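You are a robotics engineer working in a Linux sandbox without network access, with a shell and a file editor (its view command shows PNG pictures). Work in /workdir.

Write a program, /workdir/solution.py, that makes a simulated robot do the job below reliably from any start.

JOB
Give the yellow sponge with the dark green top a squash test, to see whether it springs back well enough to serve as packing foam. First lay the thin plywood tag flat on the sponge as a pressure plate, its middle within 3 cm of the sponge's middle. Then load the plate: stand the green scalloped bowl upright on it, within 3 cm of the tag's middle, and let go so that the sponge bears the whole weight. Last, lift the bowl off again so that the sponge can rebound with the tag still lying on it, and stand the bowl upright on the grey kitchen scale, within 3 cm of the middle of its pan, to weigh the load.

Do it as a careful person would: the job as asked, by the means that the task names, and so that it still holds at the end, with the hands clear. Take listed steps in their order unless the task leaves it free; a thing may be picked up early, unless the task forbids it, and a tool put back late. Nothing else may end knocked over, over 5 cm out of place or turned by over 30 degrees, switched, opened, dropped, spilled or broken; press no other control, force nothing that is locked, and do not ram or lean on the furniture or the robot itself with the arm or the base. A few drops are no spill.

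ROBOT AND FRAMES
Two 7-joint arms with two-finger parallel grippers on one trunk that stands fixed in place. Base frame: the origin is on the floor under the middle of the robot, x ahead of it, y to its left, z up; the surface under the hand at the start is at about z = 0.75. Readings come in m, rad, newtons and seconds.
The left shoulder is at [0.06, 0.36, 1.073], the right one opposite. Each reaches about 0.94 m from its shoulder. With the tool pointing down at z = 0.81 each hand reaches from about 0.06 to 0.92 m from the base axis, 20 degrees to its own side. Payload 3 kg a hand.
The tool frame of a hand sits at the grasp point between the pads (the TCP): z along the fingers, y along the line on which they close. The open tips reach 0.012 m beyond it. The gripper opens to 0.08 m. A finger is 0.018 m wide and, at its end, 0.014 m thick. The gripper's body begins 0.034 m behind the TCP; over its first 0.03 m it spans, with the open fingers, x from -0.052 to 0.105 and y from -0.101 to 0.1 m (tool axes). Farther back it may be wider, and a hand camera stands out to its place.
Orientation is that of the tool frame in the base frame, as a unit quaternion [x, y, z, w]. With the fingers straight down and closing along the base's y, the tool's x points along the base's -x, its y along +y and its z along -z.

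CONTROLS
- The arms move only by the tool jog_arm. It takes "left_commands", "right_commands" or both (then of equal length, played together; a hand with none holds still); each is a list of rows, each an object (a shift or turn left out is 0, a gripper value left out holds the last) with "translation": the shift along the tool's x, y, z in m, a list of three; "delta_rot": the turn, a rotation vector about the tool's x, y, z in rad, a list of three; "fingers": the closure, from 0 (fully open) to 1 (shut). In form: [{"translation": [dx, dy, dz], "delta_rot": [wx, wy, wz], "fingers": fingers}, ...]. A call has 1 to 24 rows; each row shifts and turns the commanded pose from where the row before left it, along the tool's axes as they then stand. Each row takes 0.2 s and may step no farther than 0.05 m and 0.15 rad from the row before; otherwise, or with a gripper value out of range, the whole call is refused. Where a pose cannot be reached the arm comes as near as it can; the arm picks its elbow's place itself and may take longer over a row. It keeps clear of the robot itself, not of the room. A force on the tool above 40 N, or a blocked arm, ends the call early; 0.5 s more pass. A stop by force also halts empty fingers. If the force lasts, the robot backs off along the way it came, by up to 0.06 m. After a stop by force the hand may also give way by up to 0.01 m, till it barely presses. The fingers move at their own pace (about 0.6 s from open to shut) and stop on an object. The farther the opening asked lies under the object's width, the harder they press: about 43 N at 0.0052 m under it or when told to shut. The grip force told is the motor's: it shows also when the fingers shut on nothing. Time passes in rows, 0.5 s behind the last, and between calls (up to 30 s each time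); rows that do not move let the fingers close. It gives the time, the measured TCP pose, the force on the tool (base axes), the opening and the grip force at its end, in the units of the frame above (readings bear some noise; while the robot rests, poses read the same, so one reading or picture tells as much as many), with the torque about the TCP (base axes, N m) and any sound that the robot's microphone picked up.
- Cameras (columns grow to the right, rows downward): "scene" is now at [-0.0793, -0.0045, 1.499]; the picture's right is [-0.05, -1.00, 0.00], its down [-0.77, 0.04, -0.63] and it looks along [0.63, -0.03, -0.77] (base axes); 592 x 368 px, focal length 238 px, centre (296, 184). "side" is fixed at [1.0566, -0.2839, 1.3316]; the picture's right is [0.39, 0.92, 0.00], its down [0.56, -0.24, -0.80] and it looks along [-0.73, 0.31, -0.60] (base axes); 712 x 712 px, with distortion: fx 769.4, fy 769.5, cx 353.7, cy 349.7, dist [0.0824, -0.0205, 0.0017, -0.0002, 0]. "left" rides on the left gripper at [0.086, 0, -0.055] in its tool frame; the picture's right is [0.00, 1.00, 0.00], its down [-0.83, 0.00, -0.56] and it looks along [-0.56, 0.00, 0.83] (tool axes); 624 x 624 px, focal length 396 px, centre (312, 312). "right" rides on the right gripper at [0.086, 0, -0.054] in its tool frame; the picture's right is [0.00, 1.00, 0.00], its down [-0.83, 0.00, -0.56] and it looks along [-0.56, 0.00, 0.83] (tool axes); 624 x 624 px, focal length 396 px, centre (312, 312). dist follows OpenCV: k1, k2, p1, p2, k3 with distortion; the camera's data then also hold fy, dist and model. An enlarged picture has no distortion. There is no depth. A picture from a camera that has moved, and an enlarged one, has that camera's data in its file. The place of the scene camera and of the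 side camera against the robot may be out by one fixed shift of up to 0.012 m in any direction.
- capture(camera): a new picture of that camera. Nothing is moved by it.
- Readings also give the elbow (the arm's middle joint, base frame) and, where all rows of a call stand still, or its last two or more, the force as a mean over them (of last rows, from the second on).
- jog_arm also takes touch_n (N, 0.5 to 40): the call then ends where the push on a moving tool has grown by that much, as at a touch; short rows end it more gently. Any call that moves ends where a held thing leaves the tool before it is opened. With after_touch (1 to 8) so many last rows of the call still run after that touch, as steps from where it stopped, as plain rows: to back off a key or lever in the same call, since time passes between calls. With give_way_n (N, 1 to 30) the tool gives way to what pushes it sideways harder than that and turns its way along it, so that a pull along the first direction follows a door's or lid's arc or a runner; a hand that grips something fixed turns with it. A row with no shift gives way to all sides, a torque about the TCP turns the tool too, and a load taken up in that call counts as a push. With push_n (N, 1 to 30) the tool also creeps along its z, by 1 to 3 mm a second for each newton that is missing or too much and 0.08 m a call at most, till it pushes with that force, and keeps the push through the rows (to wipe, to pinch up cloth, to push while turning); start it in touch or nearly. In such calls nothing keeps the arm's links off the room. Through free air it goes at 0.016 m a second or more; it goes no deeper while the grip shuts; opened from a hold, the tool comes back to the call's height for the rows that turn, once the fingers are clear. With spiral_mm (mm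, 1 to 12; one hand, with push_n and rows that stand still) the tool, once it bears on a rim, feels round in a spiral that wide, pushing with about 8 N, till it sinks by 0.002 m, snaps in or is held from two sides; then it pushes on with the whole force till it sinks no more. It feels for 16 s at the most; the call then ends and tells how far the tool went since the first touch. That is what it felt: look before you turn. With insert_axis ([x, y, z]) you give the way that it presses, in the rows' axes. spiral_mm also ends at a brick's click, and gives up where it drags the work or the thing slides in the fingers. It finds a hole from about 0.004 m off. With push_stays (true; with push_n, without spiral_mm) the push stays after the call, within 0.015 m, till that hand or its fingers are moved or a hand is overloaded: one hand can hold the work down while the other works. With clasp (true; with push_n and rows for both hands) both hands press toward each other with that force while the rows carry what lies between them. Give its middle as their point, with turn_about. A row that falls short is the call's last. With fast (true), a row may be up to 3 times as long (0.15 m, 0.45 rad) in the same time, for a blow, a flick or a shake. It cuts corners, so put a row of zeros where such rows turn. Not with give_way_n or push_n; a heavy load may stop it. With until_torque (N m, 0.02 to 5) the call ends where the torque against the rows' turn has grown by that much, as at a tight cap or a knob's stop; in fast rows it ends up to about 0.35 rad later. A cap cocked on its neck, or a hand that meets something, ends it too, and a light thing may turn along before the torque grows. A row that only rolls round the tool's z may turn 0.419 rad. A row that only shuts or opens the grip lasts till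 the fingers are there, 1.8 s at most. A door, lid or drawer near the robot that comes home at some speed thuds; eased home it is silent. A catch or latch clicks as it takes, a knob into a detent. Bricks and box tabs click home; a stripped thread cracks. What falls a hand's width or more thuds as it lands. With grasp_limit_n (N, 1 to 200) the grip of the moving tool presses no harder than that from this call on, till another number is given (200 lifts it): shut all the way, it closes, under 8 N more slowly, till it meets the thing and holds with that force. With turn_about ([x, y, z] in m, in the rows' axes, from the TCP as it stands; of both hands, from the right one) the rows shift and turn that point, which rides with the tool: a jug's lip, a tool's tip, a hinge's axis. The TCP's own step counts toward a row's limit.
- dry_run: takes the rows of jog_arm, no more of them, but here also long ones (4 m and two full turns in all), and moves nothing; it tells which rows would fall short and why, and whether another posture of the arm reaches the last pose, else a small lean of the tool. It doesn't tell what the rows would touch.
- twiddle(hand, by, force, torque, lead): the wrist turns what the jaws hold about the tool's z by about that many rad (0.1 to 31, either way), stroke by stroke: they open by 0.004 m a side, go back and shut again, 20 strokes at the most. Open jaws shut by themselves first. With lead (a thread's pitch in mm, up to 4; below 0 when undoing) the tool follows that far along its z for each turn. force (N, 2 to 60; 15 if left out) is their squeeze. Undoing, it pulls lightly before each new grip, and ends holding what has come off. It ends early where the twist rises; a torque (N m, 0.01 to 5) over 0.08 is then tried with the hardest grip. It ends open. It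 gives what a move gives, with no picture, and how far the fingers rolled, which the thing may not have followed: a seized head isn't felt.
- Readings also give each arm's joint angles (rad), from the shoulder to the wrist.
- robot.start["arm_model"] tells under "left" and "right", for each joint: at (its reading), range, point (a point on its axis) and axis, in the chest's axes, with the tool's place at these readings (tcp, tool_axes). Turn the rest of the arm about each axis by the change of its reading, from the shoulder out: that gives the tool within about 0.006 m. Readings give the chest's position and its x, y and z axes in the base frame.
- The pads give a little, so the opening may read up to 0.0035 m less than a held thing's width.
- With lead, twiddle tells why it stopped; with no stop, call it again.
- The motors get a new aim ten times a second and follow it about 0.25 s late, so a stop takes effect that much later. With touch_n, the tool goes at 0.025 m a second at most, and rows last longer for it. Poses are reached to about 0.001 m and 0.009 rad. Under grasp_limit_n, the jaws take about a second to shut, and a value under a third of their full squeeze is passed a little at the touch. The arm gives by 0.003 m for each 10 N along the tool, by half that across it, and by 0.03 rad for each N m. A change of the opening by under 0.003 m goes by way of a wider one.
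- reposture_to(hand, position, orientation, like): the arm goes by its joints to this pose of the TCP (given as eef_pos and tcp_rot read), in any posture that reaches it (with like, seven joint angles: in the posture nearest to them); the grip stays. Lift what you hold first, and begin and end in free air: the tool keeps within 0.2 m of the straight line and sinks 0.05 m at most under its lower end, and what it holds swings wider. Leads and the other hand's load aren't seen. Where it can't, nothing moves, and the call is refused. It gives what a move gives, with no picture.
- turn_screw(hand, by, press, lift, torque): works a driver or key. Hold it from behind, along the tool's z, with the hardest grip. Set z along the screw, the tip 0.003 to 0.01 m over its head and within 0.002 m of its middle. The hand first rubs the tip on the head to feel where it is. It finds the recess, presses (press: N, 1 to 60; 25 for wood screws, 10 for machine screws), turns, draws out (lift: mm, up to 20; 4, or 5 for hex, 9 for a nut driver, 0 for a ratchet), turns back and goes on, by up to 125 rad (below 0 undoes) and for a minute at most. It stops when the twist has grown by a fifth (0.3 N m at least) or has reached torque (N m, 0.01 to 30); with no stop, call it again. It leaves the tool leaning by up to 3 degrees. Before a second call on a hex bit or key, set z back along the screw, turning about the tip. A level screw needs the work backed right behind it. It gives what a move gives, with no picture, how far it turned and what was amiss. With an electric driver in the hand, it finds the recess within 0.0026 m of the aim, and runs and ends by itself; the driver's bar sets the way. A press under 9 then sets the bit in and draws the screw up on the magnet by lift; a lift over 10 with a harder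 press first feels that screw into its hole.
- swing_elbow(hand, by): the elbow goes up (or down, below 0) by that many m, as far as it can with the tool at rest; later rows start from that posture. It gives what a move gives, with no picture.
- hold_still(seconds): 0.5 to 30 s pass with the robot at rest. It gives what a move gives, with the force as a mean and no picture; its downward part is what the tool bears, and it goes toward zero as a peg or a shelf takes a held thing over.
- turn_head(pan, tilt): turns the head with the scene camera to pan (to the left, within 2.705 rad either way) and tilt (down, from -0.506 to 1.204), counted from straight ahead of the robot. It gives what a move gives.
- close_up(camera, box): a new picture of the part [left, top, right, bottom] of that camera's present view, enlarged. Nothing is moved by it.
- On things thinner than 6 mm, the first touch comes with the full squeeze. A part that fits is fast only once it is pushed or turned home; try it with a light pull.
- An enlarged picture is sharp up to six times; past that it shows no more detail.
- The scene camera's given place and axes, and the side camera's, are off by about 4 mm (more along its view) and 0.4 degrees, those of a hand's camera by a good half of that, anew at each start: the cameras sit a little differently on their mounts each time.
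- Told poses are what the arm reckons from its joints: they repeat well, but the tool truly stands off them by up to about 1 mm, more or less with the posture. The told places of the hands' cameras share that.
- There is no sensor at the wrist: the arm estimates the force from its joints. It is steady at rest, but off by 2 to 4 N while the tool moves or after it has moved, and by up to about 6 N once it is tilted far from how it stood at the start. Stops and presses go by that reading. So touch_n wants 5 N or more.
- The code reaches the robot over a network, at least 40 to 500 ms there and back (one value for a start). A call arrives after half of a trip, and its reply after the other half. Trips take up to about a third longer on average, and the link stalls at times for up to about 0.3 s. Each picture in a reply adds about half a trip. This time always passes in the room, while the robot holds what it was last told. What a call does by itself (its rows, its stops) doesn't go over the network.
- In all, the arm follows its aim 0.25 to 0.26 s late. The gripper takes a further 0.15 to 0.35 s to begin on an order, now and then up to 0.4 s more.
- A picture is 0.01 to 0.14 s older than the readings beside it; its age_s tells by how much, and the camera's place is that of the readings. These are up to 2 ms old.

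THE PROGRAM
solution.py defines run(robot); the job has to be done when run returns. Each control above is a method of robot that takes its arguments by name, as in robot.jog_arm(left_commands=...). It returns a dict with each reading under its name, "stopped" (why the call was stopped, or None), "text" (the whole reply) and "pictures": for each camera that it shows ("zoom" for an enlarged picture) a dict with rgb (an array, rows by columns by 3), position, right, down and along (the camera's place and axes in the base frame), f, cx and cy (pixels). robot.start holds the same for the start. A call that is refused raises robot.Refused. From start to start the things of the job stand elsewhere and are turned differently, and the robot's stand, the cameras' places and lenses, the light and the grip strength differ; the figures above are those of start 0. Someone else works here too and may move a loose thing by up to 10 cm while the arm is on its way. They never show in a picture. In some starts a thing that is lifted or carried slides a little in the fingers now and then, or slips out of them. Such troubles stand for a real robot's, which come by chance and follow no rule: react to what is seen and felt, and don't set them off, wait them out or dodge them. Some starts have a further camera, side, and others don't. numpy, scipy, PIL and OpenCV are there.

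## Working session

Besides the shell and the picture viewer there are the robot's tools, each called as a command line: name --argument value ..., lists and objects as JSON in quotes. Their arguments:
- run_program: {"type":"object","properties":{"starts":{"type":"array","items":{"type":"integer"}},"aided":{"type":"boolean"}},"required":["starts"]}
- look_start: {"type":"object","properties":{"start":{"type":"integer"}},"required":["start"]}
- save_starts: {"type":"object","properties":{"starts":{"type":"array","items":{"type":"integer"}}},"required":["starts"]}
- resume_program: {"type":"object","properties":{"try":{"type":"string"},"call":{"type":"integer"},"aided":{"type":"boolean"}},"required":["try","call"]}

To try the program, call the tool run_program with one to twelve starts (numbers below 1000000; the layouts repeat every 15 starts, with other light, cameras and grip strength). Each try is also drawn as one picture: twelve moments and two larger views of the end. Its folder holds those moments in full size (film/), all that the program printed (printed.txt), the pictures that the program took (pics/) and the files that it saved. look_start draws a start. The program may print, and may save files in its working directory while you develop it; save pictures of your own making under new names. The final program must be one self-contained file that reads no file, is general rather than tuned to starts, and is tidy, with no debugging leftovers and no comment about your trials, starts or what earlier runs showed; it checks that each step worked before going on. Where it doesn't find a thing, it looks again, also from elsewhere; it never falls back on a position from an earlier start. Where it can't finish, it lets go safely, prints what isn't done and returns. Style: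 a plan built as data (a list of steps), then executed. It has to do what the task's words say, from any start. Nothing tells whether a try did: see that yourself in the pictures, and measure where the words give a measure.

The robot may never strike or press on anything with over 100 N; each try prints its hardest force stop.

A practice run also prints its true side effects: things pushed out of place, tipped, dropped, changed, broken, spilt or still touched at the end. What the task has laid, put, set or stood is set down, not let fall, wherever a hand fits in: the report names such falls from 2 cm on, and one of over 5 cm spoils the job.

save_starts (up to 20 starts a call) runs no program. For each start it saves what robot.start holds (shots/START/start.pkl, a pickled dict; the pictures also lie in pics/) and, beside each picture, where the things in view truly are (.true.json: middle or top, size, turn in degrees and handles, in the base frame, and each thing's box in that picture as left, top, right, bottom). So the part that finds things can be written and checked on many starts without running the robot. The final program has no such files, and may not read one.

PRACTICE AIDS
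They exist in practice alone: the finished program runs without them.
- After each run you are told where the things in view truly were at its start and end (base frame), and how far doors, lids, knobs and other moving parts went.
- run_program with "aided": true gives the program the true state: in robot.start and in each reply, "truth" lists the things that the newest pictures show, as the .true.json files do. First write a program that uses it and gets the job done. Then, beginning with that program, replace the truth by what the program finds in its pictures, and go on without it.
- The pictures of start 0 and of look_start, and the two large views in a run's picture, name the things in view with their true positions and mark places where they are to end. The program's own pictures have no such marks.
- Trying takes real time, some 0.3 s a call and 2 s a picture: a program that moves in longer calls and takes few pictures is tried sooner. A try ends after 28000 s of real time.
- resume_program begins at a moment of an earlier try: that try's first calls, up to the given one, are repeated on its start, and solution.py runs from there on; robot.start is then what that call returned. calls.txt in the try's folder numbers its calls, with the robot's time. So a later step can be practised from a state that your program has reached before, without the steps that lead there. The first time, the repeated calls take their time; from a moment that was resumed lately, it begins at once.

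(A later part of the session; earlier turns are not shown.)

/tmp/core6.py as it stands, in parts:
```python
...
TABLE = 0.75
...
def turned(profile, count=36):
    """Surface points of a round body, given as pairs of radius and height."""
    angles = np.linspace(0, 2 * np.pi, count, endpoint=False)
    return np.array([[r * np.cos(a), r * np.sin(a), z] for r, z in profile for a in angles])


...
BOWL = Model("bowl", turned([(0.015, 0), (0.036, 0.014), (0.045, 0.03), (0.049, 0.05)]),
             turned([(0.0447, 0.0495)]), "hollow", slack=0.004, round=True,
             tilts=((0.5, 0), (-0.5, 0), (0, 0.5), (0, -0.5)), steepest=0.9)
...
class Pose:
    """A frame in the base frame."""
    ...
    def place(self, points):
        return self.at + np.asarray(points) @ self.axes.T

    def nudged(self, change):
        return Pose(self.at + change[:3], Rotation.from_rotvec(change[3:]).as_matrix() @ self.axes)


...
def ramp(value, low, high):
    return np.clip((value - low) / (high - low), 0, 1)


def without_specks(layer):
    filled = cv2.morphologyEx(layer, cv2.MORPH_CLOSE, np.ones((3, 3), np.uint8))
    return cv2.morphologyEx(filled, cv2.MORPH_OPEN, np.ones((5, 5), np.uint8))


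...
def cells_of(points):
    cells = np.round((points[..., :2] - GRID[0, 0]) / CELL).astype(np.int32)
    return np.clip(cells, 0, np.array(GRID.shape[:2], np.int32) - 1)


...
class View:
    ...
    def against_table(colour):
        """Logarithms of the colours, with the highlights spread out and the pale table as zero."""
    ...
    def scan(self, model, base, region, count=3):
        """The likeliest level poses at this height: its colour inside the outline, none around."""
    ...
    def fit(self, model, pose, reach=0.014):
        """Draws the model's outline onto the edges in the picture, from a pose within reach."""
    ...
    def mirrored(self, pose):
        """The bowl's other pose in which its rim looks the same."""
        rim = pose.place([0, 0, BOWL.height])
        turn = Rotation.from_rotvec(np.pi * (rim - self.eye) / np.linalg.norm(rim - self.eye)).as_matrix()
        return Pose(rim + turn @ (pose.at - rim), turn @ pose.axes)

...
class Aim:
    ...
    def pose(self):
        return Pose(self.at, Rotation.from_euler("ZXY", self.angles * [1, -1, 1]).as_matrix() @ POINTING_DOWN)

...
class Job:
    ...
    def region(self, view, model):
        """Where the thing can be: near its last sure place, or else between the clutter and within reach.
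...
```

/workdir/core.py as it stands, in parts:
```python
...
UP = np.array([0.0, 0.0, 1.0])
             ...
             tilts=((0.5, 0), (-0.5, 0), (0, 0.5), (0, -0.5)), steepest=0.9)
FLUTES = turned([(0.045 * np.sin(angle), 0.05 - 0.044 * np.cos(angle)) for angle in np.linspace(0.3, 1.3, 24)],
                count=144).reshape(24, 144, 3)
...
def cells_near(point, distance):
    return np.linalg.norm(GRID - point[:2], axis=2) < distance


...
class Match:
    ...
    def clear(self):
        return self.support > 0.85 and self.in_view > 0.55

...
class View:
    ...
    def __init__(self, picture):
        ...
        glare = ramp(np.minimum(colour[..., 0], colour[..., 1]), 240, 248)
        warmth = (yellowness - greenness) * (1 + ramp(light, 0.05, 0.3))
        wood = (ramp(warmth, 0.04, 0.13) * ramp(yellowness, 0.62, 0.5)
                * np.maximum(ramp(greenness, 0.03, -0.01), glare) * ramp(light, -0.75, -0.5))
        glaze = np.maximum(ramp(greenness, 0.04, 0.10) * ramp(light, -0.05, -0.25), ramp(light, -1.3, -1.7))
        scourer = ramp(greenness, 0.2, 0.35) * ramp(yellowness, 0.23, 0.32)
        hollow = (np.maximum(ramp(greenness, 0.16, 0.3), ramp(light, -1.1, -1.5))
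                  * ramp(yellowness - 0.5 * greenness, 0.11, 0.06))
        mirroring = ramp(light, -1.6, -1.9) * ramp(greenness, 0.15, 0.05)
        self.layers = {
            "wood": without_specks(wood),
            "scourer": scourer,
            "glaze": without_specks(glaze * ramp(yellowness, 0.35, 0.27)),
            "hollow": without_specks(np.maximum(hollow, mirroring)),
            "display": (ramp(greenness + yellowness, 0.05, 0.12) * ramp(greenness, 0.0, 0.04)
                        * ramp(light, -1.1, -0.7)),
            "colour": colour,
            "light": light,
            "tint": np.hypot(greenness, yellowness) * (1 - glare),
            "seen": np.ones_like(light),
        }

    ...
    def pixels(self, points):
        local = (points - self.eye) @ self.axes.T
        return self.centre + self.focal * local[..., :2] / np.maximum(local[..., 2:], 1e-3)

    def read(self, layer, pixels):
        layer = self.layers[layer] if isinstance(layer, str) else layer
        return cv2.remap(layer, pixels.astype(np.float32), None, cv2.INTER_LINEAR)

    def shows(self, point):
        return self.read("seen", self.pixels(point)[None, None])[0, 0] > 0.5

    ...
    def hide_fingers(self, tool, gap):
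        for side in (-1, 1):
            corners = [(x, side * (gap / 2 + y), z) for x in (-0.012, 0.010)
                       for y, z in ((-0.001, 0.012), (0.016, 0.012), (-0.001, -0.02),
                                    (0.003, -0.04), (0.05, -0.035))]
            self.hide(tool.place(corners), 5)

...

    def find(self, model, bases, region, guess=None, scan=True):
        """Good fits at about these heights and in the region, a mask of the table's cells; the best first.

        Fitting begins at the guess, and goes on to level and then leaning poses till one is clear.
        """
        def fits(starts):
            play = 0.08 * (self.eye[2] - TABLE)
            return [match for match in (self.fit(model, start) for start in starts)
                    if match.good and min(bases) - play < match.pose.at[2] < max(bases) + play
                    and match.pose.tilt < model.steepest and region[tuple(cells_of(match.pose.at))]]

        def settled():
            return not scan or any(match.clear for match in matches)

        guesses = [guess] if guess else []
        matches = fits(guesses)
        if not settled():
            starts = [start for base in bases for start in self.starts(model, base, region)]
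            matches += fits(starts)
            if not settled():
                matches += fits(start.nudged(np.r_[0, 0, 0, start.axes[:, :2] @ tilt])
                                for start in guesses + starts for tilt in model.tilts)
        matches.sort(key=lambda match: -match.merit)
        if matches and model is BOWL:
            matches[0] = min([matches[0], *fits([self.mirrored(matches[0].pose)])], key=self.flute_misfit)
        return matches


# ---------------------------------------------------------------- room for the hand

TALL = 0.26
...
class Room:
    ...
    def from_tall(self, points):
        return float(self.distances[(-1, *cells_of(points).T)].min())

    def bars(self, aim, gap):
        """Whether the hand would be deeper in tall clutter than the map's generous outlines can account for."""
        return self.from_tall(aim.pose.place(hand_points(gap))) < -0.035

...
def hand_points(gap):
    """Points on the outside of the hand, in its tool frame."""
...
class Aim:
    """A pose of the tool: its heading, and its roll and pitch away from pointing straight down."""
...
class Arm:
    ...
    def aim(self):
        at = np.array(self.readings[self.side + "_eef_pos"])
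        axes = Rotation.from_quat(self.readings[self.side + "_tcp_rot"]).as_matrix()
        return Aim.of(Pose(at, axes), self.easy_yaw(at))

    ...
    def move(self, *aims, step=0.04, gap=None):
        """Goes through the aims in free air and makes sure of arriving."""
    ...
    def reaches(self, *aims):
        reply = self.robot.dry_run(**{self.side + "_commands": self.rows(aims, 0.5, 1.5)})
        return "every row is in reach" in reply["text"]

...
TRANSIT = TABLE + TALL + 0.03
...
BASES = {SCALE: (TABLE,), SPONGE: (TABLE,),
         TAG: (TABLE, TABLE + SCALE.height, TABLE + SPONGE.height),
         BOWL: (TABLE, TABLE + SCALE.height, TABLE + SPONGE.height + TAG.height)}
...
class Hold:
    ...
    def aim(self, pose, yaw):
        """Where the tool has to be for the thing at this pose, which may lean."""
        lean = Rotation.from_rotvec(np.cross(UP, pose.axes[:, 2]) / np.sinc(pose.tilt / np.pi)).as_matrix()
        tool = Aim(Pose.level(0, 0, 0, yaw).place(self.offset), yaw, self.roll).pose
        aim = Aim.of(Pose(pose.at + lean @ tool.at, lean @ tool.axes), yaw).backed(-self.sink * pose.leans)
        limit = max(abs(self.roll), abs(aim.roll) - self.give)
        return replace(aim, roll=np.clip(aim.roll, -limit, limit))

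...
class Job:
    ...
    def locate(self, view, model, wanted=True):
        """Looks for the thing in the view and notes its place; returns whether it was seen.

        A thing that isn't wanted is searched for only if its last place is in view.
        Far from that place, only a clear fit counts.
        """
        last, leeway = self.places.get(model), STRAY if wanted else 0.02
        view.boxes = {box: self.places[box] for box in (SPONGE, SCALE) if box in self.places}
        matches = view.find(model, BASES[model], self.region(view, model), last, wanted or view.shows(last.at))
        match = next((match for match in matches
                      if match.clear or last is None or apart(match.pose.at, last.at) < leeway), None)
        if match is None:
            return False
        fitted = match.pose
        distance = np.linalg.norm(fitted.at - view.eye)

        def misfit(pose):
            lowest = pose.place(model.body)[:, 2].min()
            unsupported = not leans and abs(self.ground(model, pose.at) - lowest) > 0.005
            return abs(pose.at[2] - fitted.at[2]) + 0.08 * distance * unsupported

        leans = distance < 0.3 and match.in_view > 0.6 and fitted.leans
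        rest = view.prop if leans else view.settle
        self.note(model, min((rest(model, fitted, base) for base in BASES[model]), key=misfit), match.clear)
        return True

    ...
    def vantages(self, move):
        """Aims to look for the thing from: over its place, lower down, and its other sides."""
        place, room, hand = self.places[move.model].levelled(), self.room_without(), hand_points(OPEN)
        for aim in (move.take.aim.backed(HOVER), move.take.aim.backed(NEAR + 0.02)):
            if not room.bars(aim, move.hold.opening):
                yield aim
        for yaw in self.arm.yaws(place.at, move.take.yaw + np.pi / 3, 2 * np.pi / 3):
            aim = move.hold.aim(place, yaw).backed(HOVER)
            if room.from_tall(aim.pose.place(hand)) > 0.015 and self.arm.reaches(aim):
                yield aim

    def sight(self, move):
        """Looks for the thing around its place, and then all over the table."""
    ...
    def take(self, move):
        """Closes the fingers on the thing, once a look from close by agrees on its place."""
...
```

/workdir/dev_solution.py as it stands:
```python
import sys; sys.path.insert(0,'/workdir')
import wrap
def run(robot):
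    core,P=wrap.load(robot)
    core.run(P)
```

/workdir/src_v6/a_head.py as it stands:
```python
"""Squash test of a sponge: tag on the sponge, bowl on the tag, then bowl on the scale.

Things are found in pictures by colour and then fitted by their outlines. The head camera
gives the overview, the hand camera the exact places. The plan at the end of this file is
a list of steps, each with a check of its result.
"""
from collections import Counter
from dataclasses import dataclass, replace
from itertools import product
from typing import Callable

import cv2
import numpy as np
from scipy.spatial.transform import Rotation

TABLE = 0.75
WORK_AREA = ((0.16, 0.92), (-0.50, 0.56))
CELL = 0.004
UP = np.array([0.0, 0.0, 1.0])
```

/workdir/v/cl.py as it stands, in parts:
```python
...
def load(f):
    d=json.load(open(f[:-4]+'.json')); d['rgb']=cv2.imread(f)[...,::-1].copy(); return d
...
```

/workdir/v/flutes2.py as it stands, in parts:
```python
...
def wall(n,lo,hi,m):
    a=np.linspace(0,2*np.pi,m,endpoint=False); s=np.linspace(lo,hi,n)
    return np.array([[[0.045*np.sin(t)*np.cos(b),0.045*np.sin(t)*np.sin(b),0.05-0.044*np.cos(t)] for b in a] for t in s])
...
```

View /tmp/m.png

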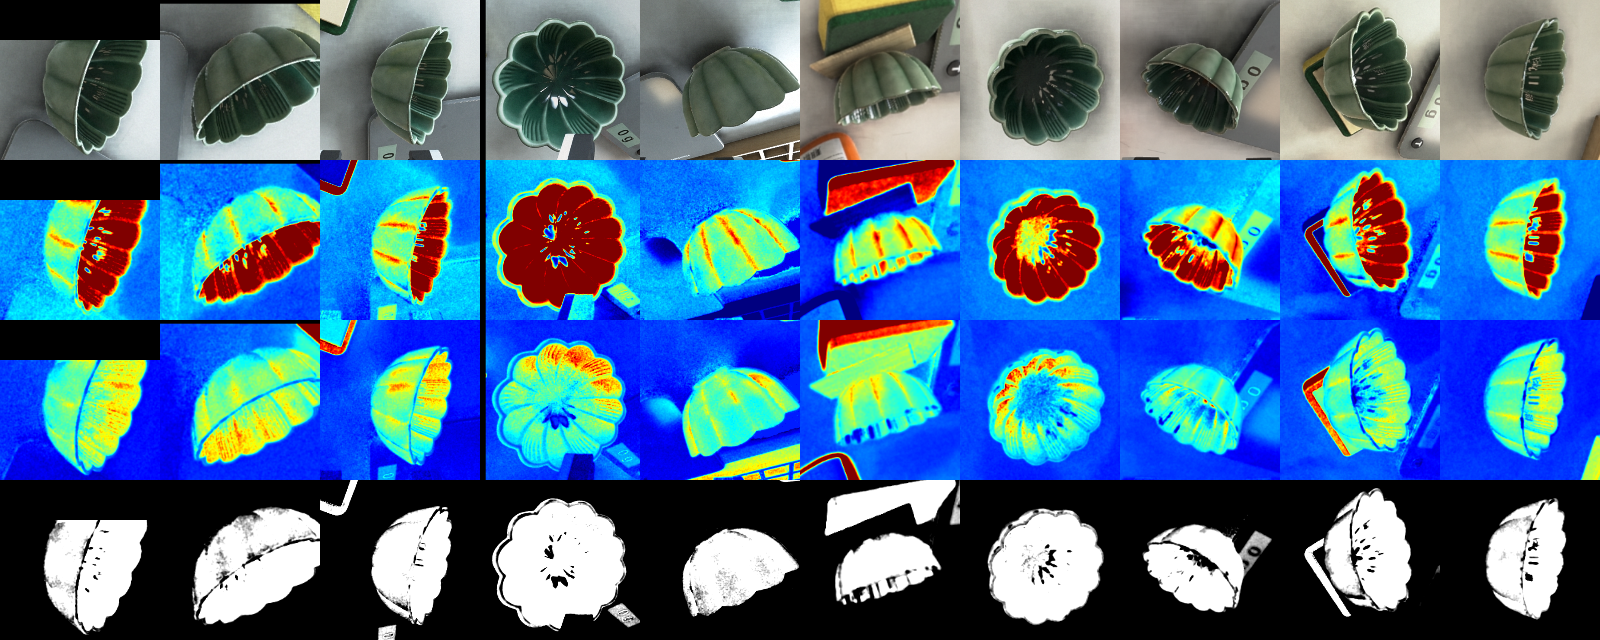

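```bash
cd /workdir && cat > /tmp/x1.py <<'EOF'
import os,sys
sys.path.insert(0,'/tmp')
from core6 import *
import core6 as B
MODE=os.environ.get('MODE','rim')
WALL=turned([(0.016,0),(0.016,0.003),(0.028,0.008),(0.037,0.016),(0.043,0.027),(0.046,0.038),(0.047,0.0495)])
AROUND=[0.75*np.array([np.cos(a),np.sin(a),0]) for a in np.radians(np.arange(0,360,45))]
SHELL=replace(BOWL,face=WALL,layer='shell')
OPENING=replace(BOWL,layer='inside')
class View(B.View):
    def __init__(self,picture):
        super().__init__(picture)
        R,G,Bl=cv2.split(self.against_table(self.layers['colour'])); g,y,l=G-R,G-Bl,(R+G+Bl)/3
        self.layers['shell']=without_specks(np.maximum(ramp(g+0.5*y,0.08,0.16)*ramp(g,0.0,0.04)*ramp(y,0.55,0.45),self.layers['hollow']))
        self.layers['inside']=without_specks(np.maximum(ramp(g,0.16,0.3),self.layers['hollow']))
    def find(self,model,bases,region,guess=None,scan=True):
        matches=super().find(model,bases,region,guess,scan)
        if model is not BOWL or not scan or any(m.clear for m in matches): return matches
        def fits(md,starts,**k):
            play = 0.08 * (self.eye[2] - TABLE)
            return [match for match in (self.fit(md, start,**k) for start in starts)
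                    if match.good and min(bases) - play < match.pose.at[2] < max(bases) + play
                    and match.pose.tilt < model.steepest and region[tuple(cells_of(match.pose.at))]]
        def tipped(p,t,h):
            c=p.place([0,0,h]); ax=Rotation.from_rotvec(t).as_matrix()
            return Pose(c-ax[:,2]*h,ax)
        if MODE=='rim':
            st=self.scan(OPENING,TABLE-0.005,region,2)
            new=fits(OPENING,[tipped(s,t,0.05) for s in st for t in AROUND])
        else:
            st=self.scan(replace(OPENING,layer='shell'),TABLE-0.012,region,2)
            new=fits(SHELL,[tipped(s.nudged(np.r_[0,0,0.01,0,0,0]) if 0 else s,t,0.04) for s in st for t in AROUND])
            if MODE=='both':
                new=fits(OPENING,[m.pose for m in new]) or new
        matches=sorted(new+matches,key=lambda m:-m.merit)
        if matches and model is BOWL and MODE!='sil':
            matches[0] = min([matches[0], *fits(OPENING,[self.mirrored(matches[0].pose)])], key=self.flute_misfit)
        return matches
EOF
for m in rim sil both; do echo == $m; MODE=$m python v/tipeval.py x1 near | grep -E "^(045|near|far|zoom|cpu)"; cp /tmp/m.png /tmp/m_$m.png; done
```

```text
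== rim
045_start11225 {'ok': 19, 'miss': 8, 'wrong': 2}
far {'miss': 6, 'wrong': 6, 'level': 3}
near {'miss': 26, 'ok': 171, 'wrong': 10}
zoom {'miss': 3, 'level': 3}
cpu mean 0.30 max 0.60
== sil
045_start11225 {'ok': 22, 'wrong': 6, 'level': 1}
far {'wrong': 5, 'level': 9, 'miss': 1}
near {'miss': 3, 'ok': 191, 'wrong': 12, 'level': 1}
zoom {'level': 6}
cpu mean 0.30 max 0.56
== both
045_start11225 {'ok': 28, 'wrong': 1}
far {'wrong': 5, 'level': 9, 'miss': 1}
near {'miss': 3, 'ok': 198, 'wrong': 6}
zoom {'level': 6}
cpu mean 0.31 max 0.61
```

View /tmp/m_both.png

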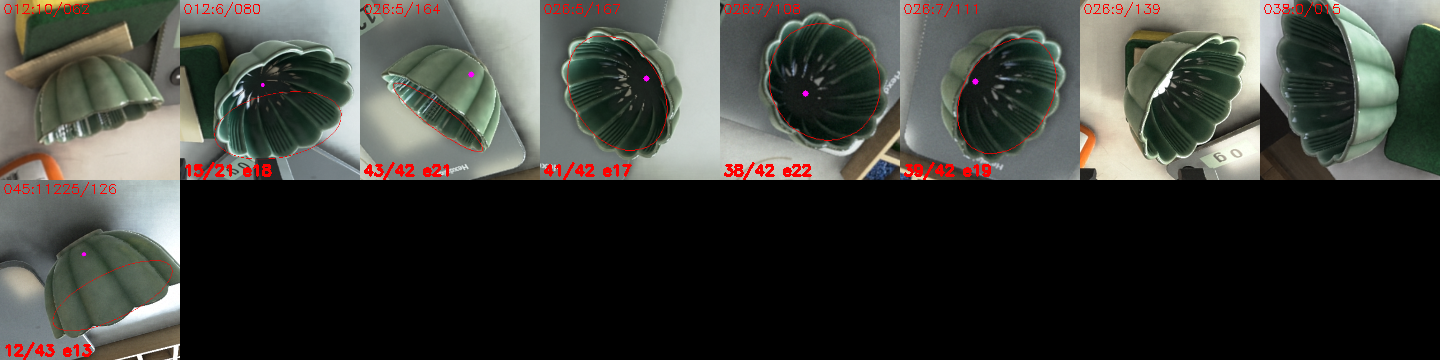

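```bash
cd /workdir && python - <<'EOF'
import re
def sub(f,a,b):
    s=open(f).read(); assert s.count(a)==1,(f,a,s.count(a)); open(f,'w').write(s.replace(a,b))
A,B,Cc,E='src/a_head.py','src/b_vision.py','src/c_room.py','src/e_job.py'
import os
if not os.path.exists(B) or 'class View' not in open(B).read(): B=A
sub(A,'''FLUTES = turned(''','''BOWL_MOUTH = replace(BOWL, layer="deep green")
BOWL_WALL = replace(BOWL, layer="green", face=turned([(0.016, 0), (0.028, 0.008), (0.037, 0.016), (0.043, 0.027),
                                                      (0.046, 0.038), (0.047, 0.0495)]))
FLUTES = turned(''')
sub(B,'''        mirroring = ramp(light, -1.6, -1.9) * ramp(greenness, 0.15, 0.05)
''','''        hollow = np.maximum(hollow, ramp(light, -1.6, -1.9) * ramp(greenness, 0.15, 0.05))
        olive = ramp(greenness + 0.5 * yellowness, 0.08, 0.16) * ramp(greenness, 0, 0.04) * ramp(yellowness, 0.55, 0.45)
''')
sub(B,'''            "hollow": without_specks(np.maximum(hollow, mirroring)),
''','''            "hollow": without_specks(hollow),
            "deep green": without_specks(np.maximum(hollow, ramp(greenness, 0.16, 0.3))),
            "green": without_specks(np.maximum(hollow, olive)),
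''')
sub(B,'''    def find(self, model, bases, region, guess=None, scan=True):
        """Good fits at about these heights and in the region, a mask of the table's cells; the best first.

        Fitting begins at the guess, and goes on to level and then leaning poses till one is clear.
        """
        def fits(starts):
            play = 0.08 * (self.eye[2] - TABLE)
            return [match for match in (self.fit(model, start) for start in starts)
''','''    def lying_starts(self, region):
        """Poses of a bowl that lies on its side, facing any way, at the likeliest patches of its green."""
        for upright in self.scan(replace(BOWL, layer="green"), TABLE - 0.012, region, 2):
            for heading in np.radians(np.arange(0, 360, 45)):
                axes = Rotation.from_rotvec(0.75 * np.array([np.cos(heading), np.sin(heading), 0])).as_matrix()
                yield Pose(upright.at + 0.04 * (UP - axes[:, 2]), axes)

    def find(self, model, bases, region, guess=None, scan=True):
        """Good fits at about these heights and in the region, a mask of the table's cells; the best first.

        Fitting begins at the guess, and goes on to level and then leaning poses till one is clear.
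        A bowl on its side is fitted by its wall first, and then by its mouth where that shows.
        """
        def fits(starts, shape=model):
            play = 0.08 * (self.eye[2] - TABLE)
            return [match for match in (self.fit(shape, start) for start in starts)
''')
sub(B,'''                                for start in guesses + starts for tilt in model.tilts)
        matches.sort(key=lambda match: -match.merit)
        if matches and model is BOWL:
            matches[0] = min([matches[0], *fits([self.mirrored(matches[0].pose)])], key=self.flute_misfit)
''','''                                for start in guesses + starts for tilt in model.tilts)
        if not settled() and model is BOWL:
            walls = fits(self.lying_starts(region), BOWL_WALL)
            matches += fits([wall.pose for wall in walls], BOWL_MOUTH) or walls
        matches.sort(key=lambda match: -match.merit)
        if matches and model is BOWL:
            twin = [self.mirrored(matches[0].pose)]
            matches[0] = min([matches[0], *(fits(twin) or fits(twin, BOWL_MOUTH))], key=self.flute_misfit)
''')
EOF
./build.sh; awk 'length>115{print FILENAME": "FNR}' core.py; python v/tipeval.py core near far zoom | grep -E "^(045|near|far|zoom|cpu)"; ls -d runs/*/log.txt | wc -l; ls runs/*/[0-9][0-9][0-9].pkl | wc -l
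```

```text
045_start11225 {'miss': 22, 'wrong': 5, 'level': 2}
far {'miss': 10, 'level': 2, 'wrong': 3}
near {'miss': 50, 'ok': 144, 'wrong': 11, 'level': 2}
zoom {'miss': 3, 'level': 3}
cpu mean 0.26 max 0.43
88
2858Traceback (most recent call last):
  File "<stdin>", line 7, in <module>
  File "<stdin>", line 3, in sub
AssertionError: ('src/a_head.py', 'FLUTES = turned(', 0)
```

```bash
cd /workdir && time timeout 560 python v/reg_bowl.py core6,core "01[4-9]_*" "02[0-3]_*" "02[7-9]_*" "03[0-2]_*" "04*"
```

```text
zoom core6 n 103 miss 0 big 31 huge 0 tilt off 0 med 9.4 unclear 0
zoom core n 103 miss 0 big 31 huge 0 tilt off 0 med 9.4 unclear 0
hand core6 n 292 miss 0 big 62 huge 0 tilt off 0 med 2.9 unclear 2
hand core n 292 miss 0 big 62 huge 0 tilt off 0 med 2.9 unclear 2
lean zoom core6 n 11 miss 11 big 0 huge 0 tilt off 0 med nan unclear 11
lean zoom core n 11 miss 11 big 0 huge 0 tilt off 0 med nan unclear 11
lean hand core6 n 100 miss 83 big 14 huge 0 tilt off 11 med 16.5 unclear 94
lean hand core n 100 miss 83 big 14 huge 0 tilt off 11 med 16.5 unclear 94/workdir/v/reg_bowl.py:34: RuntimeWarning: All-NaN slice encountered
  if len(e): print(lab,m.__name__,'n',len(e),'miss',np.isnan(e[:,0]).sum(),'big',(e[:,0]>(12 if 'zoom' in lab else 6)).sum(),'huge',(e[:,0]>25).sum(),'tilt off',(e[:,1]>10).sum(),'med %.1f'%np.nanmedian(e[:,0]),'unclear',(e[:,2]<=.85).sum())

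real	1m16.697s
user	2m15.059s
sys	0m13.355s
```

```bash
cd /workdir && grep -n "^FLUTES\|^class View" src/*.py && python - <<'EOF'
def sub(f,a,b):
    s=open(f).read(); assert s.count(a)==1,(f,a,s.count(a)); open(f,'w').write(s.replace(a,b))
B='src/b_vision.py'
sub(B,'''FLUTES = turned(''','''BOWL_MOUTH = replace(BOWL, layer="deep green")
BOWL_WALL = replace(BOWL, layer="green", face=turned([(0.016, 0), (0.028, 0.008), (0.037, 0.016), (0.043, 0.027),
                                                      (0.046, 0.038), (0.047, 0.0495)]))
FLUTES = turned(''')
sub(B,'''        mirroring = ramp(light, -1.6, -1.9) * ramp(greenness, 0.15, 0.05)
''','''        hollow = np.maximum(hollow, ramp(light, -1.6, -1.9) * ramp(greenness, 0.15, 0.05))
        olive = (ramp(greenness + 0.5 * yellowness, 0.08, 0.16) * ramp(greenness, 0.0, 0.04)
                 * ramp(yellowness, 0.55, 0.45))
''')
sub(B,'''            "hollow": without_specks(np.maximum(hollow, mirroring)),
''','''            "hollow": without_specks(hollow),
            "deep green": without_specks(np.maximum(hollow, ramp(greenness, 0.16, 0.3))),
            "green": without_specks(np.maximum(hollow, olive)),
''')
sub(B,'''    def find(self, model, bases, region, guess=None, scan=True):
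        """Good fits at about these heights and in the region, a mask of the table's cells; the best first.

        Fitting begins at the guess, and goes on to level and then leaning poses till one is clear.
        """
        def fits(starts):
            play = 0.08 * (self.eye[2] - TABLE)
            return [match for match in (self.fit(model, start) for start in starts)
''','''    def lying_starts(self, region):
        """Poses of a bowl that lies on its side, facing any way, at the likeliest patches of its green."""
        for upright in self.scan(replace(BOWL, layer="green"), TABLE - 0.012, region, 2):
            for heading in np.radians(np.arange(0, 360, 45)):
                axes = Rotation.from_rotvec(0.75 * np.array([np.cos(heading), np.sin(heading), 0])).as_matrix()
                yield Pose(upright.at + 0.04 * (UP - axes[:, 2]), axes)

    def find(self, model, bases, region, guess=None, scan=True):
        """Good fits at about these heights and in the region, a mask of the table's cells; the best first.

        Fitting begins at the guess, and goes on to level and then leaning poses till one is clear.
        A bowl on its side is fitted by its wall first, and then by its mouth where that shows.
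        """
        def fits(starts, shape=model):
            play = 0.08 * (self.eye[2] - TABLE)
            return [match for match in (self.fit(shape, start) for start in starts)
''')
sub(B,'''                                for start in guesses + starts for tilt in model.tilts)
        matches.sort(key=lambda match: -match.merit)
        if matches and model is BOWL:
            matches[0] = min([matches[0], *fits([self.mirrored(matches[0].pose)])], key=self.flute_misfit)
''','''                                for start in guesses + starts for tilt in model.tilts)
        if not settled() and model is BOWL:
            walls = fits(self.lying_starts(region), BOWL_WALL)
            matches += fits([wall.pose for wall in walls], BOWL_MOUTH) or walls
        matches.sort(key=lambda match: -match.merit)
        if matches and model is BOWL:
            twin = [self.mirrored(matches[0].pose)]
            matches[0] = min([matches[0], *(fits(twin) or fits(twin, BOWL_MOUTH))], key=self.flute_misfit)
''')
EOF
./build.sh; awk 'length>115{print FILENAME": "FNR}' core.py; python v/tipeval.py core near far zoom | grep -E "^(045|near|far|zoom|cpu)"; timeout 400 python v/reg_bowl.py core6,core "01[4-9]_*" "02[0-3]_*" "02[7-9]_*" "03[0-2]_*" "04*" 2>/dev/null
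```

```text
src/b_vision.py:47:FLUTES = turned([(0.045 * np.sin(angle), 0.05 - 0.044 * np.cos(angle)) for angle in np.linspace(0.3, 1.3, 24)],
src/b_vision.py:145:class View:
045_start11225 {'ok': 27, 'wrong': 2}
far {'level': 11, 'miss': 1, 'wrong': 3}
near {'miss': 3, 'ok': 197, 'wrong': 7}
zoom {'level': 5, 'wrong': 1}
cpu mean 0.31 max 0.59
zoom core6 n 103 miss 0 big 31 huge 0 tilt off 0 med 9.4 unclear 0
zoom core n 103 miss 0 big 31 huge 0 tilt off 0 med 9.4 unclear 0
hand core6 n 292 miss 0 big 62 huge 0 tilt off 0 med 2.9 unclear 2
hand core n 292 miss 0 big 62 huge 0 tilt off 0 med 2.9 unclear 0
lean zoom core6 n 11 miss 11 big 0 huge 0 tilt off 0 med nan unclear 11
lean zoom core n 11 miss 1 big 0 huge 0 tilt off 0 med 3.8 unclear 3
lean hand core6 n 100 miss 83 big 14 huge 0 tilt off 11 med 16.5 unclear 94
lean hand core n 100 miss 0 big 17 huge 0 tilt off 1 med 4.6 unclear 1
```

View /tmp/m.png

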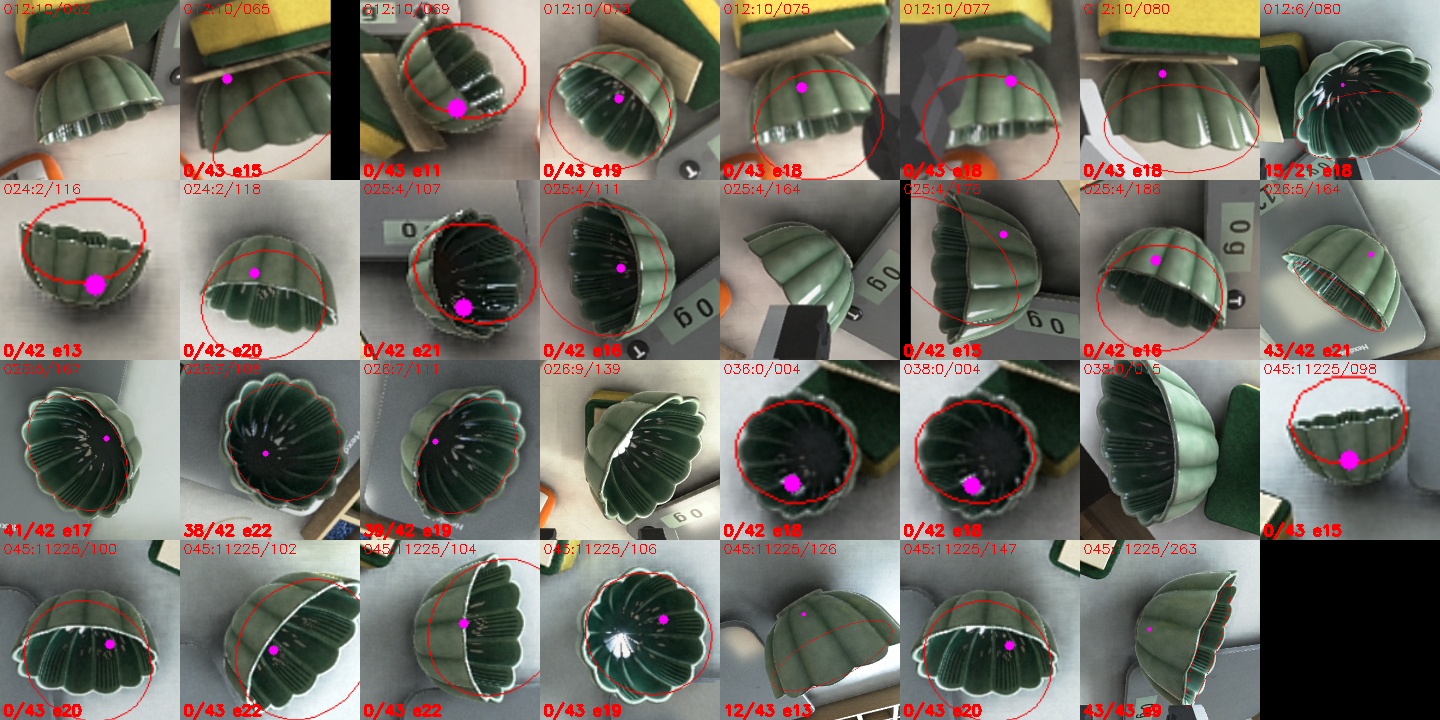

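```bash
cd /workdir && python - <<'EOF'
def sub(f,a,b):
    s=open(f).read(); assert s.count(a)==1,(f,a,s.count(a)); open(f,'w').write(s.replace(a,b))
E='src/e_job.py'
sub(E,'''        leans = distance < 0.3 and match.in_view > 0.6 and fitted.leans
''','''        leans = match.in_view > 0.6 and (fitted.leans if distance < 0.3 else model is BOWL and fitted.tilt > 0.5)
''')
sub('src/c_room.py','''hand_points(gap))) < -0.035''','''hand_points(gap))) < -0.05''')
sub(E,'''        """Aims to look for the thing from: over its place, lower down, and its other sides."""''',
'''        """Aims to look for the thing from: over its place, lower down, its other sides, and high up."""''')
sub(E,'''            if room.from_tall(aim.pose.place(hand)) > 0.015 and self.arm.reaches(aim):
                yield aim
''','''            if room.from_tall(aim.pose.place(hand)) > 0.015 and self.arm.reaches(aim):
                yield aim
        yield Aim(np.r_[place.at[:2], TRANSIT], move.take.yaw)
''')
EOF
./build.sh; awk 'length>115{print FILENAME": "FNR}' core.py; python v/tipeval.py core | grep -E "^(045|near|far|zoom|cpu)"
cat > v/fp.py <<'EOF'
import sys; sys.path[:0]=['/workdir','/tmp']
import pickle,numpy as np,glob,importlib,cv2
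from multiprocessing import Pool
from scipy.spatial.transform import Rotation as Ro
cv2.setNumThreads(1)
mods=[importlib.import_module(m) for m in sys.argv[1].split(',')]
def one(f):
    d=pickle.load(open(f,'rb'))
    if 'last' not in d or not d.get('truth'): return
    k=list(d['pictures'])[-1]; l=d['last']
    t=[t for t in d['truth'] if t['name']=='green scalloped bowl']
    if k=='scene' or not t or k!='zoom' and l[k+'_finger_gap']<0.02: return
    c=np.array(t[0]['centre']); out=[]
    for C in mods:
        v=C.View(d['pictures'][k])
        if k!='zoom': v.hide_fingers(C.Pose(np.array(l[k+'_eef_pos']),Ro.from_quat(l[k+'_tcp_rot']).as_matrix()),l[k+'_finger_gap'])
        region=~C.cells_near(c,0.09)&C.cells_near(v.eye,1.7*(v.eye[2]-.75))
        ms=v.find(C.BOWL,C.BASES[C.BOWL],region,None)
        out.append([(m.clear,m.pose.at.round(2).tolist(),round(np.degrees(m.pose.tilt)),round(m.in_view,2),round(m.support,2),v.pixels(m.pose.place(C.BOWL.face))) for m in ms[:1]])
    return f,k,out
fs=sorted(sum([glob.glob(f'runs/{g}/[0-9][0-9][0-9].pkl') for g in sys.argv[2:]],[]))[::2]
with Pool(2) as p: R=[r for r in p.map(one,fs,4) if r]
for i,m in enumerate(mods): print(m.__name__,len(R),'any',sum(bool(r[2][i]) for r in R),'clear',sum(bool(r[2][i]) and r[2][i][0][0] for r in R))
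ims=[]
for f,k,o in sorted([r for r in R if r[2][-1] and not r[2][0]],key=lambda r:not r[2][-1][0][0])[:24]:
    m=o[-1][0]; im=pickle.load(open(f,'rb'))['pictures'][k]['rgb'][...,::-1].copy(); cv2.polylines(im,[m[5].astype(np.int32)],True,(0,0,255),3)
    im=cv2.resize(im,(200,200),interpolation=cv2.INTER_AREA); cv2.putText(im,'%s %d %.2f %.2f'%('C' if m[0] else '-',*m[2:5]),(3,195),0,.5,(0,0,255),2); ims.append(im)
while len(ims)%8 or not ims: ims.append(np.zeros((200,200,3),np.uint8))
cv2.imwrite('/tmp/m.png',np.vstack([np.hstack(ims[i:i+8]) for i in range(0,len(ims),8)]))
EOF
timeout 500 python v/fp.py core6,core "01[4-9]_*" "02[0-3]_*" "02[7-9]_*" "03*" "04*"
```

```text
045_start11225 {'ok': 27, 'wrong': 2}
far {'level': 3, 'ok': 11, 'miss': 1}
near {'miss': 3, 'ok': 197, 'wrong': 7}
zoom {'ok': 4, 'level': 2}
cpu mean 0.30 max 0.59
core6 693 any 174 clear 1
core 693 any 183 clear 2
```

View /tmp/m.png

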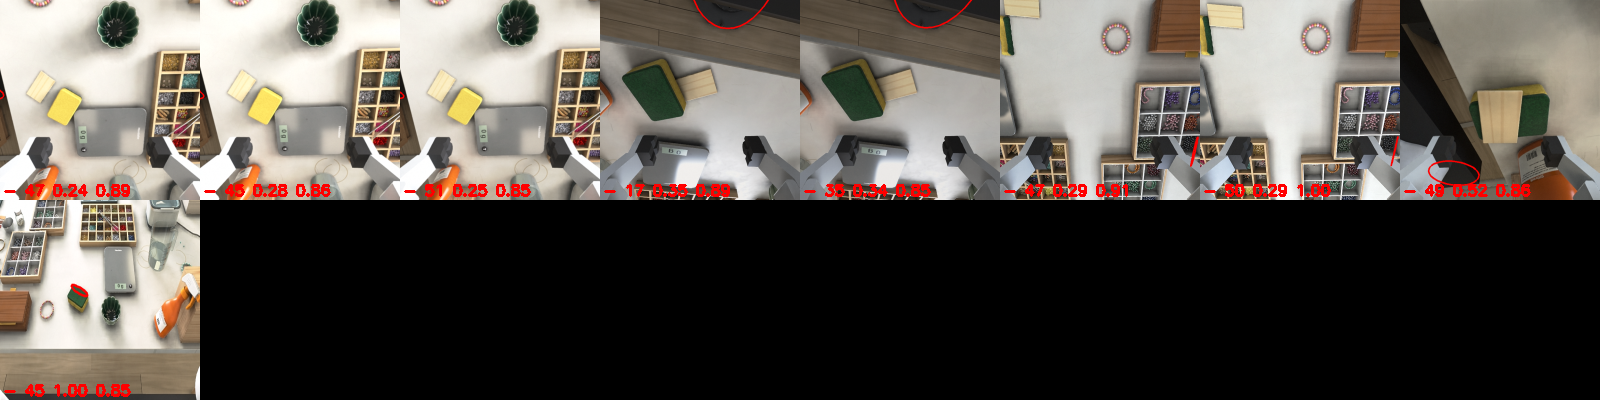

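```bash
cd /workdir && cat > peek_solution.py <<'EOF'
def run(robot):
    s = robot.start
    print("PEEK", s["time_s"], s["stopped"], s["left_eef_pos"], s["left_wrist_force"], s["left_finger_gap"])
EOF
cp peek_solution.py solution.py
```

```text
(no output)
```

resume_program --try "044_start11225" --call 38

```text
start 11225: the program ran to its end; ended at 69 s after 0 calls; force stops 1, the hardest at 40 N; side effects: ply tag is still touched; picture: runs/046_start11225/film.png
truly, at the start (base frame, m): plywood gift tag middle [0.632, 0.14, 0.751], turned 90.0 degrees; sponge middle [0.46, 0.126, 0.766]; green scalloped bowl middle [0.624, 0.273, 0.775], turned -96.0 degrees; kitchen scale pan top [0.618, -0.1, 0.768], turned -90.0 degrees; kitchen scale tare button middle [0.514, -0.155, 0.769], slid to -0.0 (shut 0.0, open 0.002); kitchen scale middle [0.6, -0.1, 0.759], turned -90.0 degrees; glue remover spray trigger middle [0.344, -0.28, 0.93], turned to -0.0 degrees (shut 0.0, open 20.0); glue remover spray middle [0.37, -0.265, 0.862], turned 30.0 degrees; pink bead strand middle [0.573, 0.382, 0.759]; measuring jug middle [0.65, -0.34, 0.822], turned -70.0 degrees; ash gem box middle [0.661, 0.46, 0.769], turned 91.0 degrees; jewellery box lid middle [0.405, 0.46, 0.806], turned to -0.0 degrees (shut 0.0, open 100.0); beaded wire bangle middle [0.43, 0.29, 0.753], turned 90.0 degrees; green bead strand middle [0.746, -0.132, 0.758]; green bead strand middle [0.757, -0.149, 0.756]; peach bead strand middle [0.756, -0.052, 0.759]
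truly, at the end (base frame, m): plywood gift tag middle [0.575, 0.109, 0.751], turned 87.0 degrees; sponge middle [0.46, 0.126, 0.766]; green scalloped bowl middle [0.624, 0.273, 0.775], turned -96.0 degrees; kitchen scale pan top [0.618, -0.1, 0.768], turned -90.0 degrees; gold heart bead middle [0.755, 0.062, 0.756], turned -100.0 degrees; gold heart bead middle [0.756, 0.05, 0.756], turned -70.0 degrees; gold heart bead middle [0.77, 0.061, 0.756], turned -110.0 degrees; gold heart bead middle [0.766, 0.044, 0.756], turned -80.0 degrees; gold heart bead middle [0.772, 0.051, 0.756], turned -90.0 degrees; kitchen scale middle [0.6, -0.1, 0.759], turned -90.0 degrees; gold heart bead middle [0.774, 0.044, 0.756], turned -120.0 degrees; heart print bead middle [0.805, 0.094, 0.756], turned 110.0 degrees; heart print bead middle [0.806, 0.108, 0.756], turned 170.0 degrees; heart print bead middle [0.807, 0.101, 0.756], turned 50.0 degrees; peach bead strand middle [0.758, -0.041, 0.757]; peach bead strand middle [0.763, -0.035, 0.757]
truly, parts that move: kitchen scale tare button slides from 0 (shut) to 2 (open) mm: -0 at the start, -0 to -0 on the way, -0 at the end; glue remover spray trigger turns from 0 (shut) to 20 (open) degrees: -0 at the start, -0 to -0 on the way, -0 at the end; jewellery box lid turns from 0 (shut) to 100 (open) degrees: -0 at the start, -0 to -0 on the way, -0 at the end; toggles drawer slides from 0 (shut) to 110 (open) mm: 0 at the start, 0 to 0 on the way, 0 at the end; wood beads drawer slides from 0 (shut) to 110 (open) mm: 0 at the start, 0 to 0 on the way, 0 at the end; brass wire drawer slides from 0 (shut) to 110 (open) mm: 0 at the start, 0 to 0 on the way, 0 at the end; repairs drawer slides from 0 (shut) to 110 (open) mm: 0 at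 the start, 0 to 0 on the way, 0 at the end; tags drawer slides from 0 (shut) to 110 (open) mm: 0 at the start, 0 to 0 on the way, 0 at the end
PEEK 68.3 None [0.5765, 0.1026, 0.7654] [-0.3, 2.2, 8.3] 0.0
```

```bash
cd /workdir && cp solution_v6.py.txt solution.py
```

```text
(no output)
```

```bash
cd /workdir && cp peek_solution.py solution.py
```

```text
(no output)
```

resume_program --try "044_start11225" --call 27

```text
start 11225: the program ran to its end; ended at 43 s after 0 calls; force stops 1, the hardest at 40 N; side effects: none; picture: runs/047_start11225/film.png
truly, at the start (base frame, m): plywood gift tag middle [0.632, 0.14, 0.751], turned 90.0 degrees; sponge middle [0.46, 0.126, 0.766]; green scalloped bowl middle [0.624, 0.273, 0.775], turned -96.0 degrees; kitchen scale pan top [0.618, -0.1, 0.768], turned -90.0 degrees; kitchen scale tare button middle [0.514, -0.155, 0.769], slid to -0.0 (shut 0.0, open 0.002); kitchen scale middle [0.6, -0.1, 0.759], turned -90.0 degrees; glue remover spray trigger middle [0.344, -0.28, 0.93], turned to -0.0 degrees (shut 0.0, open 20.0); glue remover spray middle [0.37, -0.265, 0.862], turned 30.0 degrees; pink bead strand middle [0.573, 0.382, 0.759]; measuring jug middle [0.65, -0.34, 0.822], turned -70.0 degrees; ash gem box middle [0.661, 0.46, 0.769], turned 91.0 degrees; jewellery box lid middle [0.405, 0.46, 0.806], turned to -0.0 degrees (shut 0.0, open 100.0); beaded wire bangle middle [0.43, 0.29, 0.753], turned 90.0 degrees; green bead strand middle [0.746, -0.132, 0.758]; green bead strand middle [0.757, -0.149, 0.756]; peach bead strand middle [0.756, -0.052, 0.759]
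truly, at the end (base frame, m): plywood gift tag middle [0.573, 0.181, 0.751], turned 86.0 degrees; sponge middle [0.46, 0.126, 0.766]; green scalloped bowl middle [0.624, 0.273, 0.775], turned -96.0 degrees; kitchen scale pan top [0.618, -0.1, 0.768], turned -90.0 degrees; gold heart bead middle [0.755, 0.062, 0.756], turned -100.0 degrees; gold heart bead middle [0.756, 0.05, 0.756], turned -70.0 degrees; gold heart bead middle [0.77, 0.061, 0.756], turned -110.0 degrees; gold heart bead middle [0.766, 0.044, 0.756], turned -80.0 degrees; gold heart bead middle [0.772, 0.051, 0.756], turned -90.0 degrees; kitchen scale middle [0.6, -0.1, 0.759], turned -90.0 degrees; gold heart bead middle [0.774, 0.044, 0.756], turned -120.0 degrees; heart print bead middle [0.805, 0.094, 0.756], turned 110.0 degrees; heart print bead middle [0.806, 0.108, 0.756], turned 170.0 degrees; heart print bead middle [0.807, 0.101, 0.756], turned 50.0 degrees; peach bead strand middle [0.758, -0.041, 0.757]; peach bead strand middle [0.763, -0.035, 0.757]
truly, parts that move: kitchen scale tare button slides from 0 (shut) to 2 (open) mm: -0 at the start, -0 to -0 on the way, -0 at the end; glue remover spray trigger turns from 0 (shut) to 20 (open) degrees: -0 at the start, -0 to -0 on the way, -0 at the end; jewellery box lid turns from 0 (shut) to 100 (open) degrees: -0 at the start, -0 to -0 on the way, -0 at the end; toggles drawer slides from 0 (shut) to 110 (open) mm: 0 at the start, 0 to 0 on the way, 0 at the end; wood beads drawer slides from 0 (shut) to 110 (open) mm: 0 at the start, 0 to 0 on the way, 0 at the end; brass wire drawer slides from 0 (shut) to 110 (open) mm: 0 at the start, 0 to 0 on the way, 0 at the end; repairs drawer slides from 0 (shut) to 110 (open) mm: 0 at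 the start, 0 to 0 on the way, 0 at the end; tags drawer slides from 0 (shut) to 110 (open) mm: 0 at the start, 0 to 0 on the way, 0 at the end
PEEK 42.6 stopped in row 20 (left hand): the force on the tool passed its limit at 40 N (the readings are from after the stop); the commanded pose is now the measured one [0.5764, 0.1032, 0.7627] [0.7, -0.3, 2.1] 0.0037
```

```bash
cd /workdir && cp solution_v6.py.txt solution.py
```

```text
(no output)
```

```bash
cd /workdir && cp dev_solution.py solution.py
```

```text
(no output)
```

resume_program --try "045_start11225" --call 83 --aided true

```text
start 11225: the program ran to its end; ended at 264 s after 77 calls; force stops 0; side effects: none; picture: runs/048_start11225/film.png
truly, at the start (base frame, m): plywood gift tag middle [0.632, 0.14, 0.751], turned 90.0 degrees; sponge middle [0.46, 0.126, 0.766]; green scalloped bowl middle [0.624, 0.273, 0.775], turned -96.0 degrees; kitchen scale pan top [0.618, -0.1, 0.768], turned -90.0 degrees; kitchen scale tare button middle [0.514, -0.155, 0.769], slid to -0.0 (shut 0.0, open 0.002); kitchen scale middle [0.6, -0.1, 0.759], turned -90.0 degrees; glue remover spray trigger middle [0.344, -0.28, 0.93], turned to -0.0 degrees (shut 0.0, open 20.0); glue remover spray middle [0.37, -0.265, 0.862], turned 30.0 degrees; pink bead strand middle [0.573, 0.382, 0.759]; measuring jug middle [0.65, -0.34, 0.822], turned -70.0 degrees; ash gem box middle [0.661, 0.46, 0.769], turned 91.0 degrees; jewellery box lid middle [0.405, 0.46, 0.806], turned to -0.0 degrees (shut 0.0, open 100.0); beaded wire bangle middle [0.43, 0.29, 0.753], turned 90.0 degrees; green bead strand middle [0.746, -0.132, 0.758]; green bead strand middle [0.757, -0.149, 0.756]; peach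 bead strand middle [0.756, -0.052, 0.759]
truly, at the end (base frame, m): plywood gift tag middle [0.463, 0.122, 0.784], turned 156.0 degrees; sponge middle [0.462, 0.126, 0.766]; green scalloped bowl middle [0.624, -0.1, 0.793], turned -62.0 degrees; kitchen scale pan top [0.618, -0.1, 0.768], turned -90.0 degrees; toggles drawer middle [0.389, -0.399, 0.884], slid to 0.0 (shut 0.0, open 0.11); steel hoops drawer middle [0.389, -0.506, 0.884], slid to 0.0 (shut 0.0, open 0.11); glue remover spray trigger middle [0.344, -0.28, 0.93], turned to -0.0 degrees (shut 0.0, open 20.0); star charms drawer middle [0.389, -0.614, 0.884], slid to 0.0 (shut 0.0, open 0.11); wood beads drawer middle [0.389, -0.399, 0.828], slid to 0.0 (shut 0.0, open 0.11); brass wire drawer middle [0.389, -0.506, 0.828], slid to 0.0 (shut 0.0, open 0.11); findings chest middle [0.385, -0.56, 0.837], turned 90.0 degrees; jewellery box lid middle [0.405, 0.46, 0.806], turned to -0.0 degrees (shut 0.0, open 100.0); glue remover spray middle [0.37, -0.265, 0.862], turned 30.0 degrees; repairs drawer middle [0.389, -0.399, 0.772], slid to 0.0 (shut 0.0, open 0.11); tags drawer middle [0.389, -0.506, 0.772], slid to 0.0 (shut 0.0, open 0.11); walnut jewellery box middle [0.405, 0.46, 0.775], turned 90.0 degrees
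truly, parts that move: kitchen scale tare button slides from 0 (shut) to 2 (open) mm: -0 at the start, -0 to -0 on the way, -0 at the end; glue remover spray trigger turns from 0 (shut) to 20 (open) degrees: -0 at the start, -0 to -0 on the way, -0 at the end; jewellery box lid turns from 0 (shut) to 100 (open) degrees: -0 at the start, -0 to -0 on the way, -0 at the end; toggles drawer slides from 0 (shut) to 110 (open) mm: 0 at the start, 0 to 0 on the way, 0 at the end; wood beads drawer slides from 0 (shut) to 110 (open) mm: 0 at the start, 0 to 0 on the way, 0 at the end; brass wire drawer slides from 0 (shut) to 110 (open) mm: 0 at the start, 0 to 0 on the way, 0 at the end; repairs drawer slides from 0 (shut) to 110 (open) mm: 0 at the start, 0 to 0 on the way, 0 at the end; tags drawer slides from 0 (shut) to 110 (open) mm: 0 at the start, 0 to 0 on the way, 0 at the end
t=193 bowl slipped out of the fingers
t=194 setback: stopped in row 1 (left hand): the held thing left t
```

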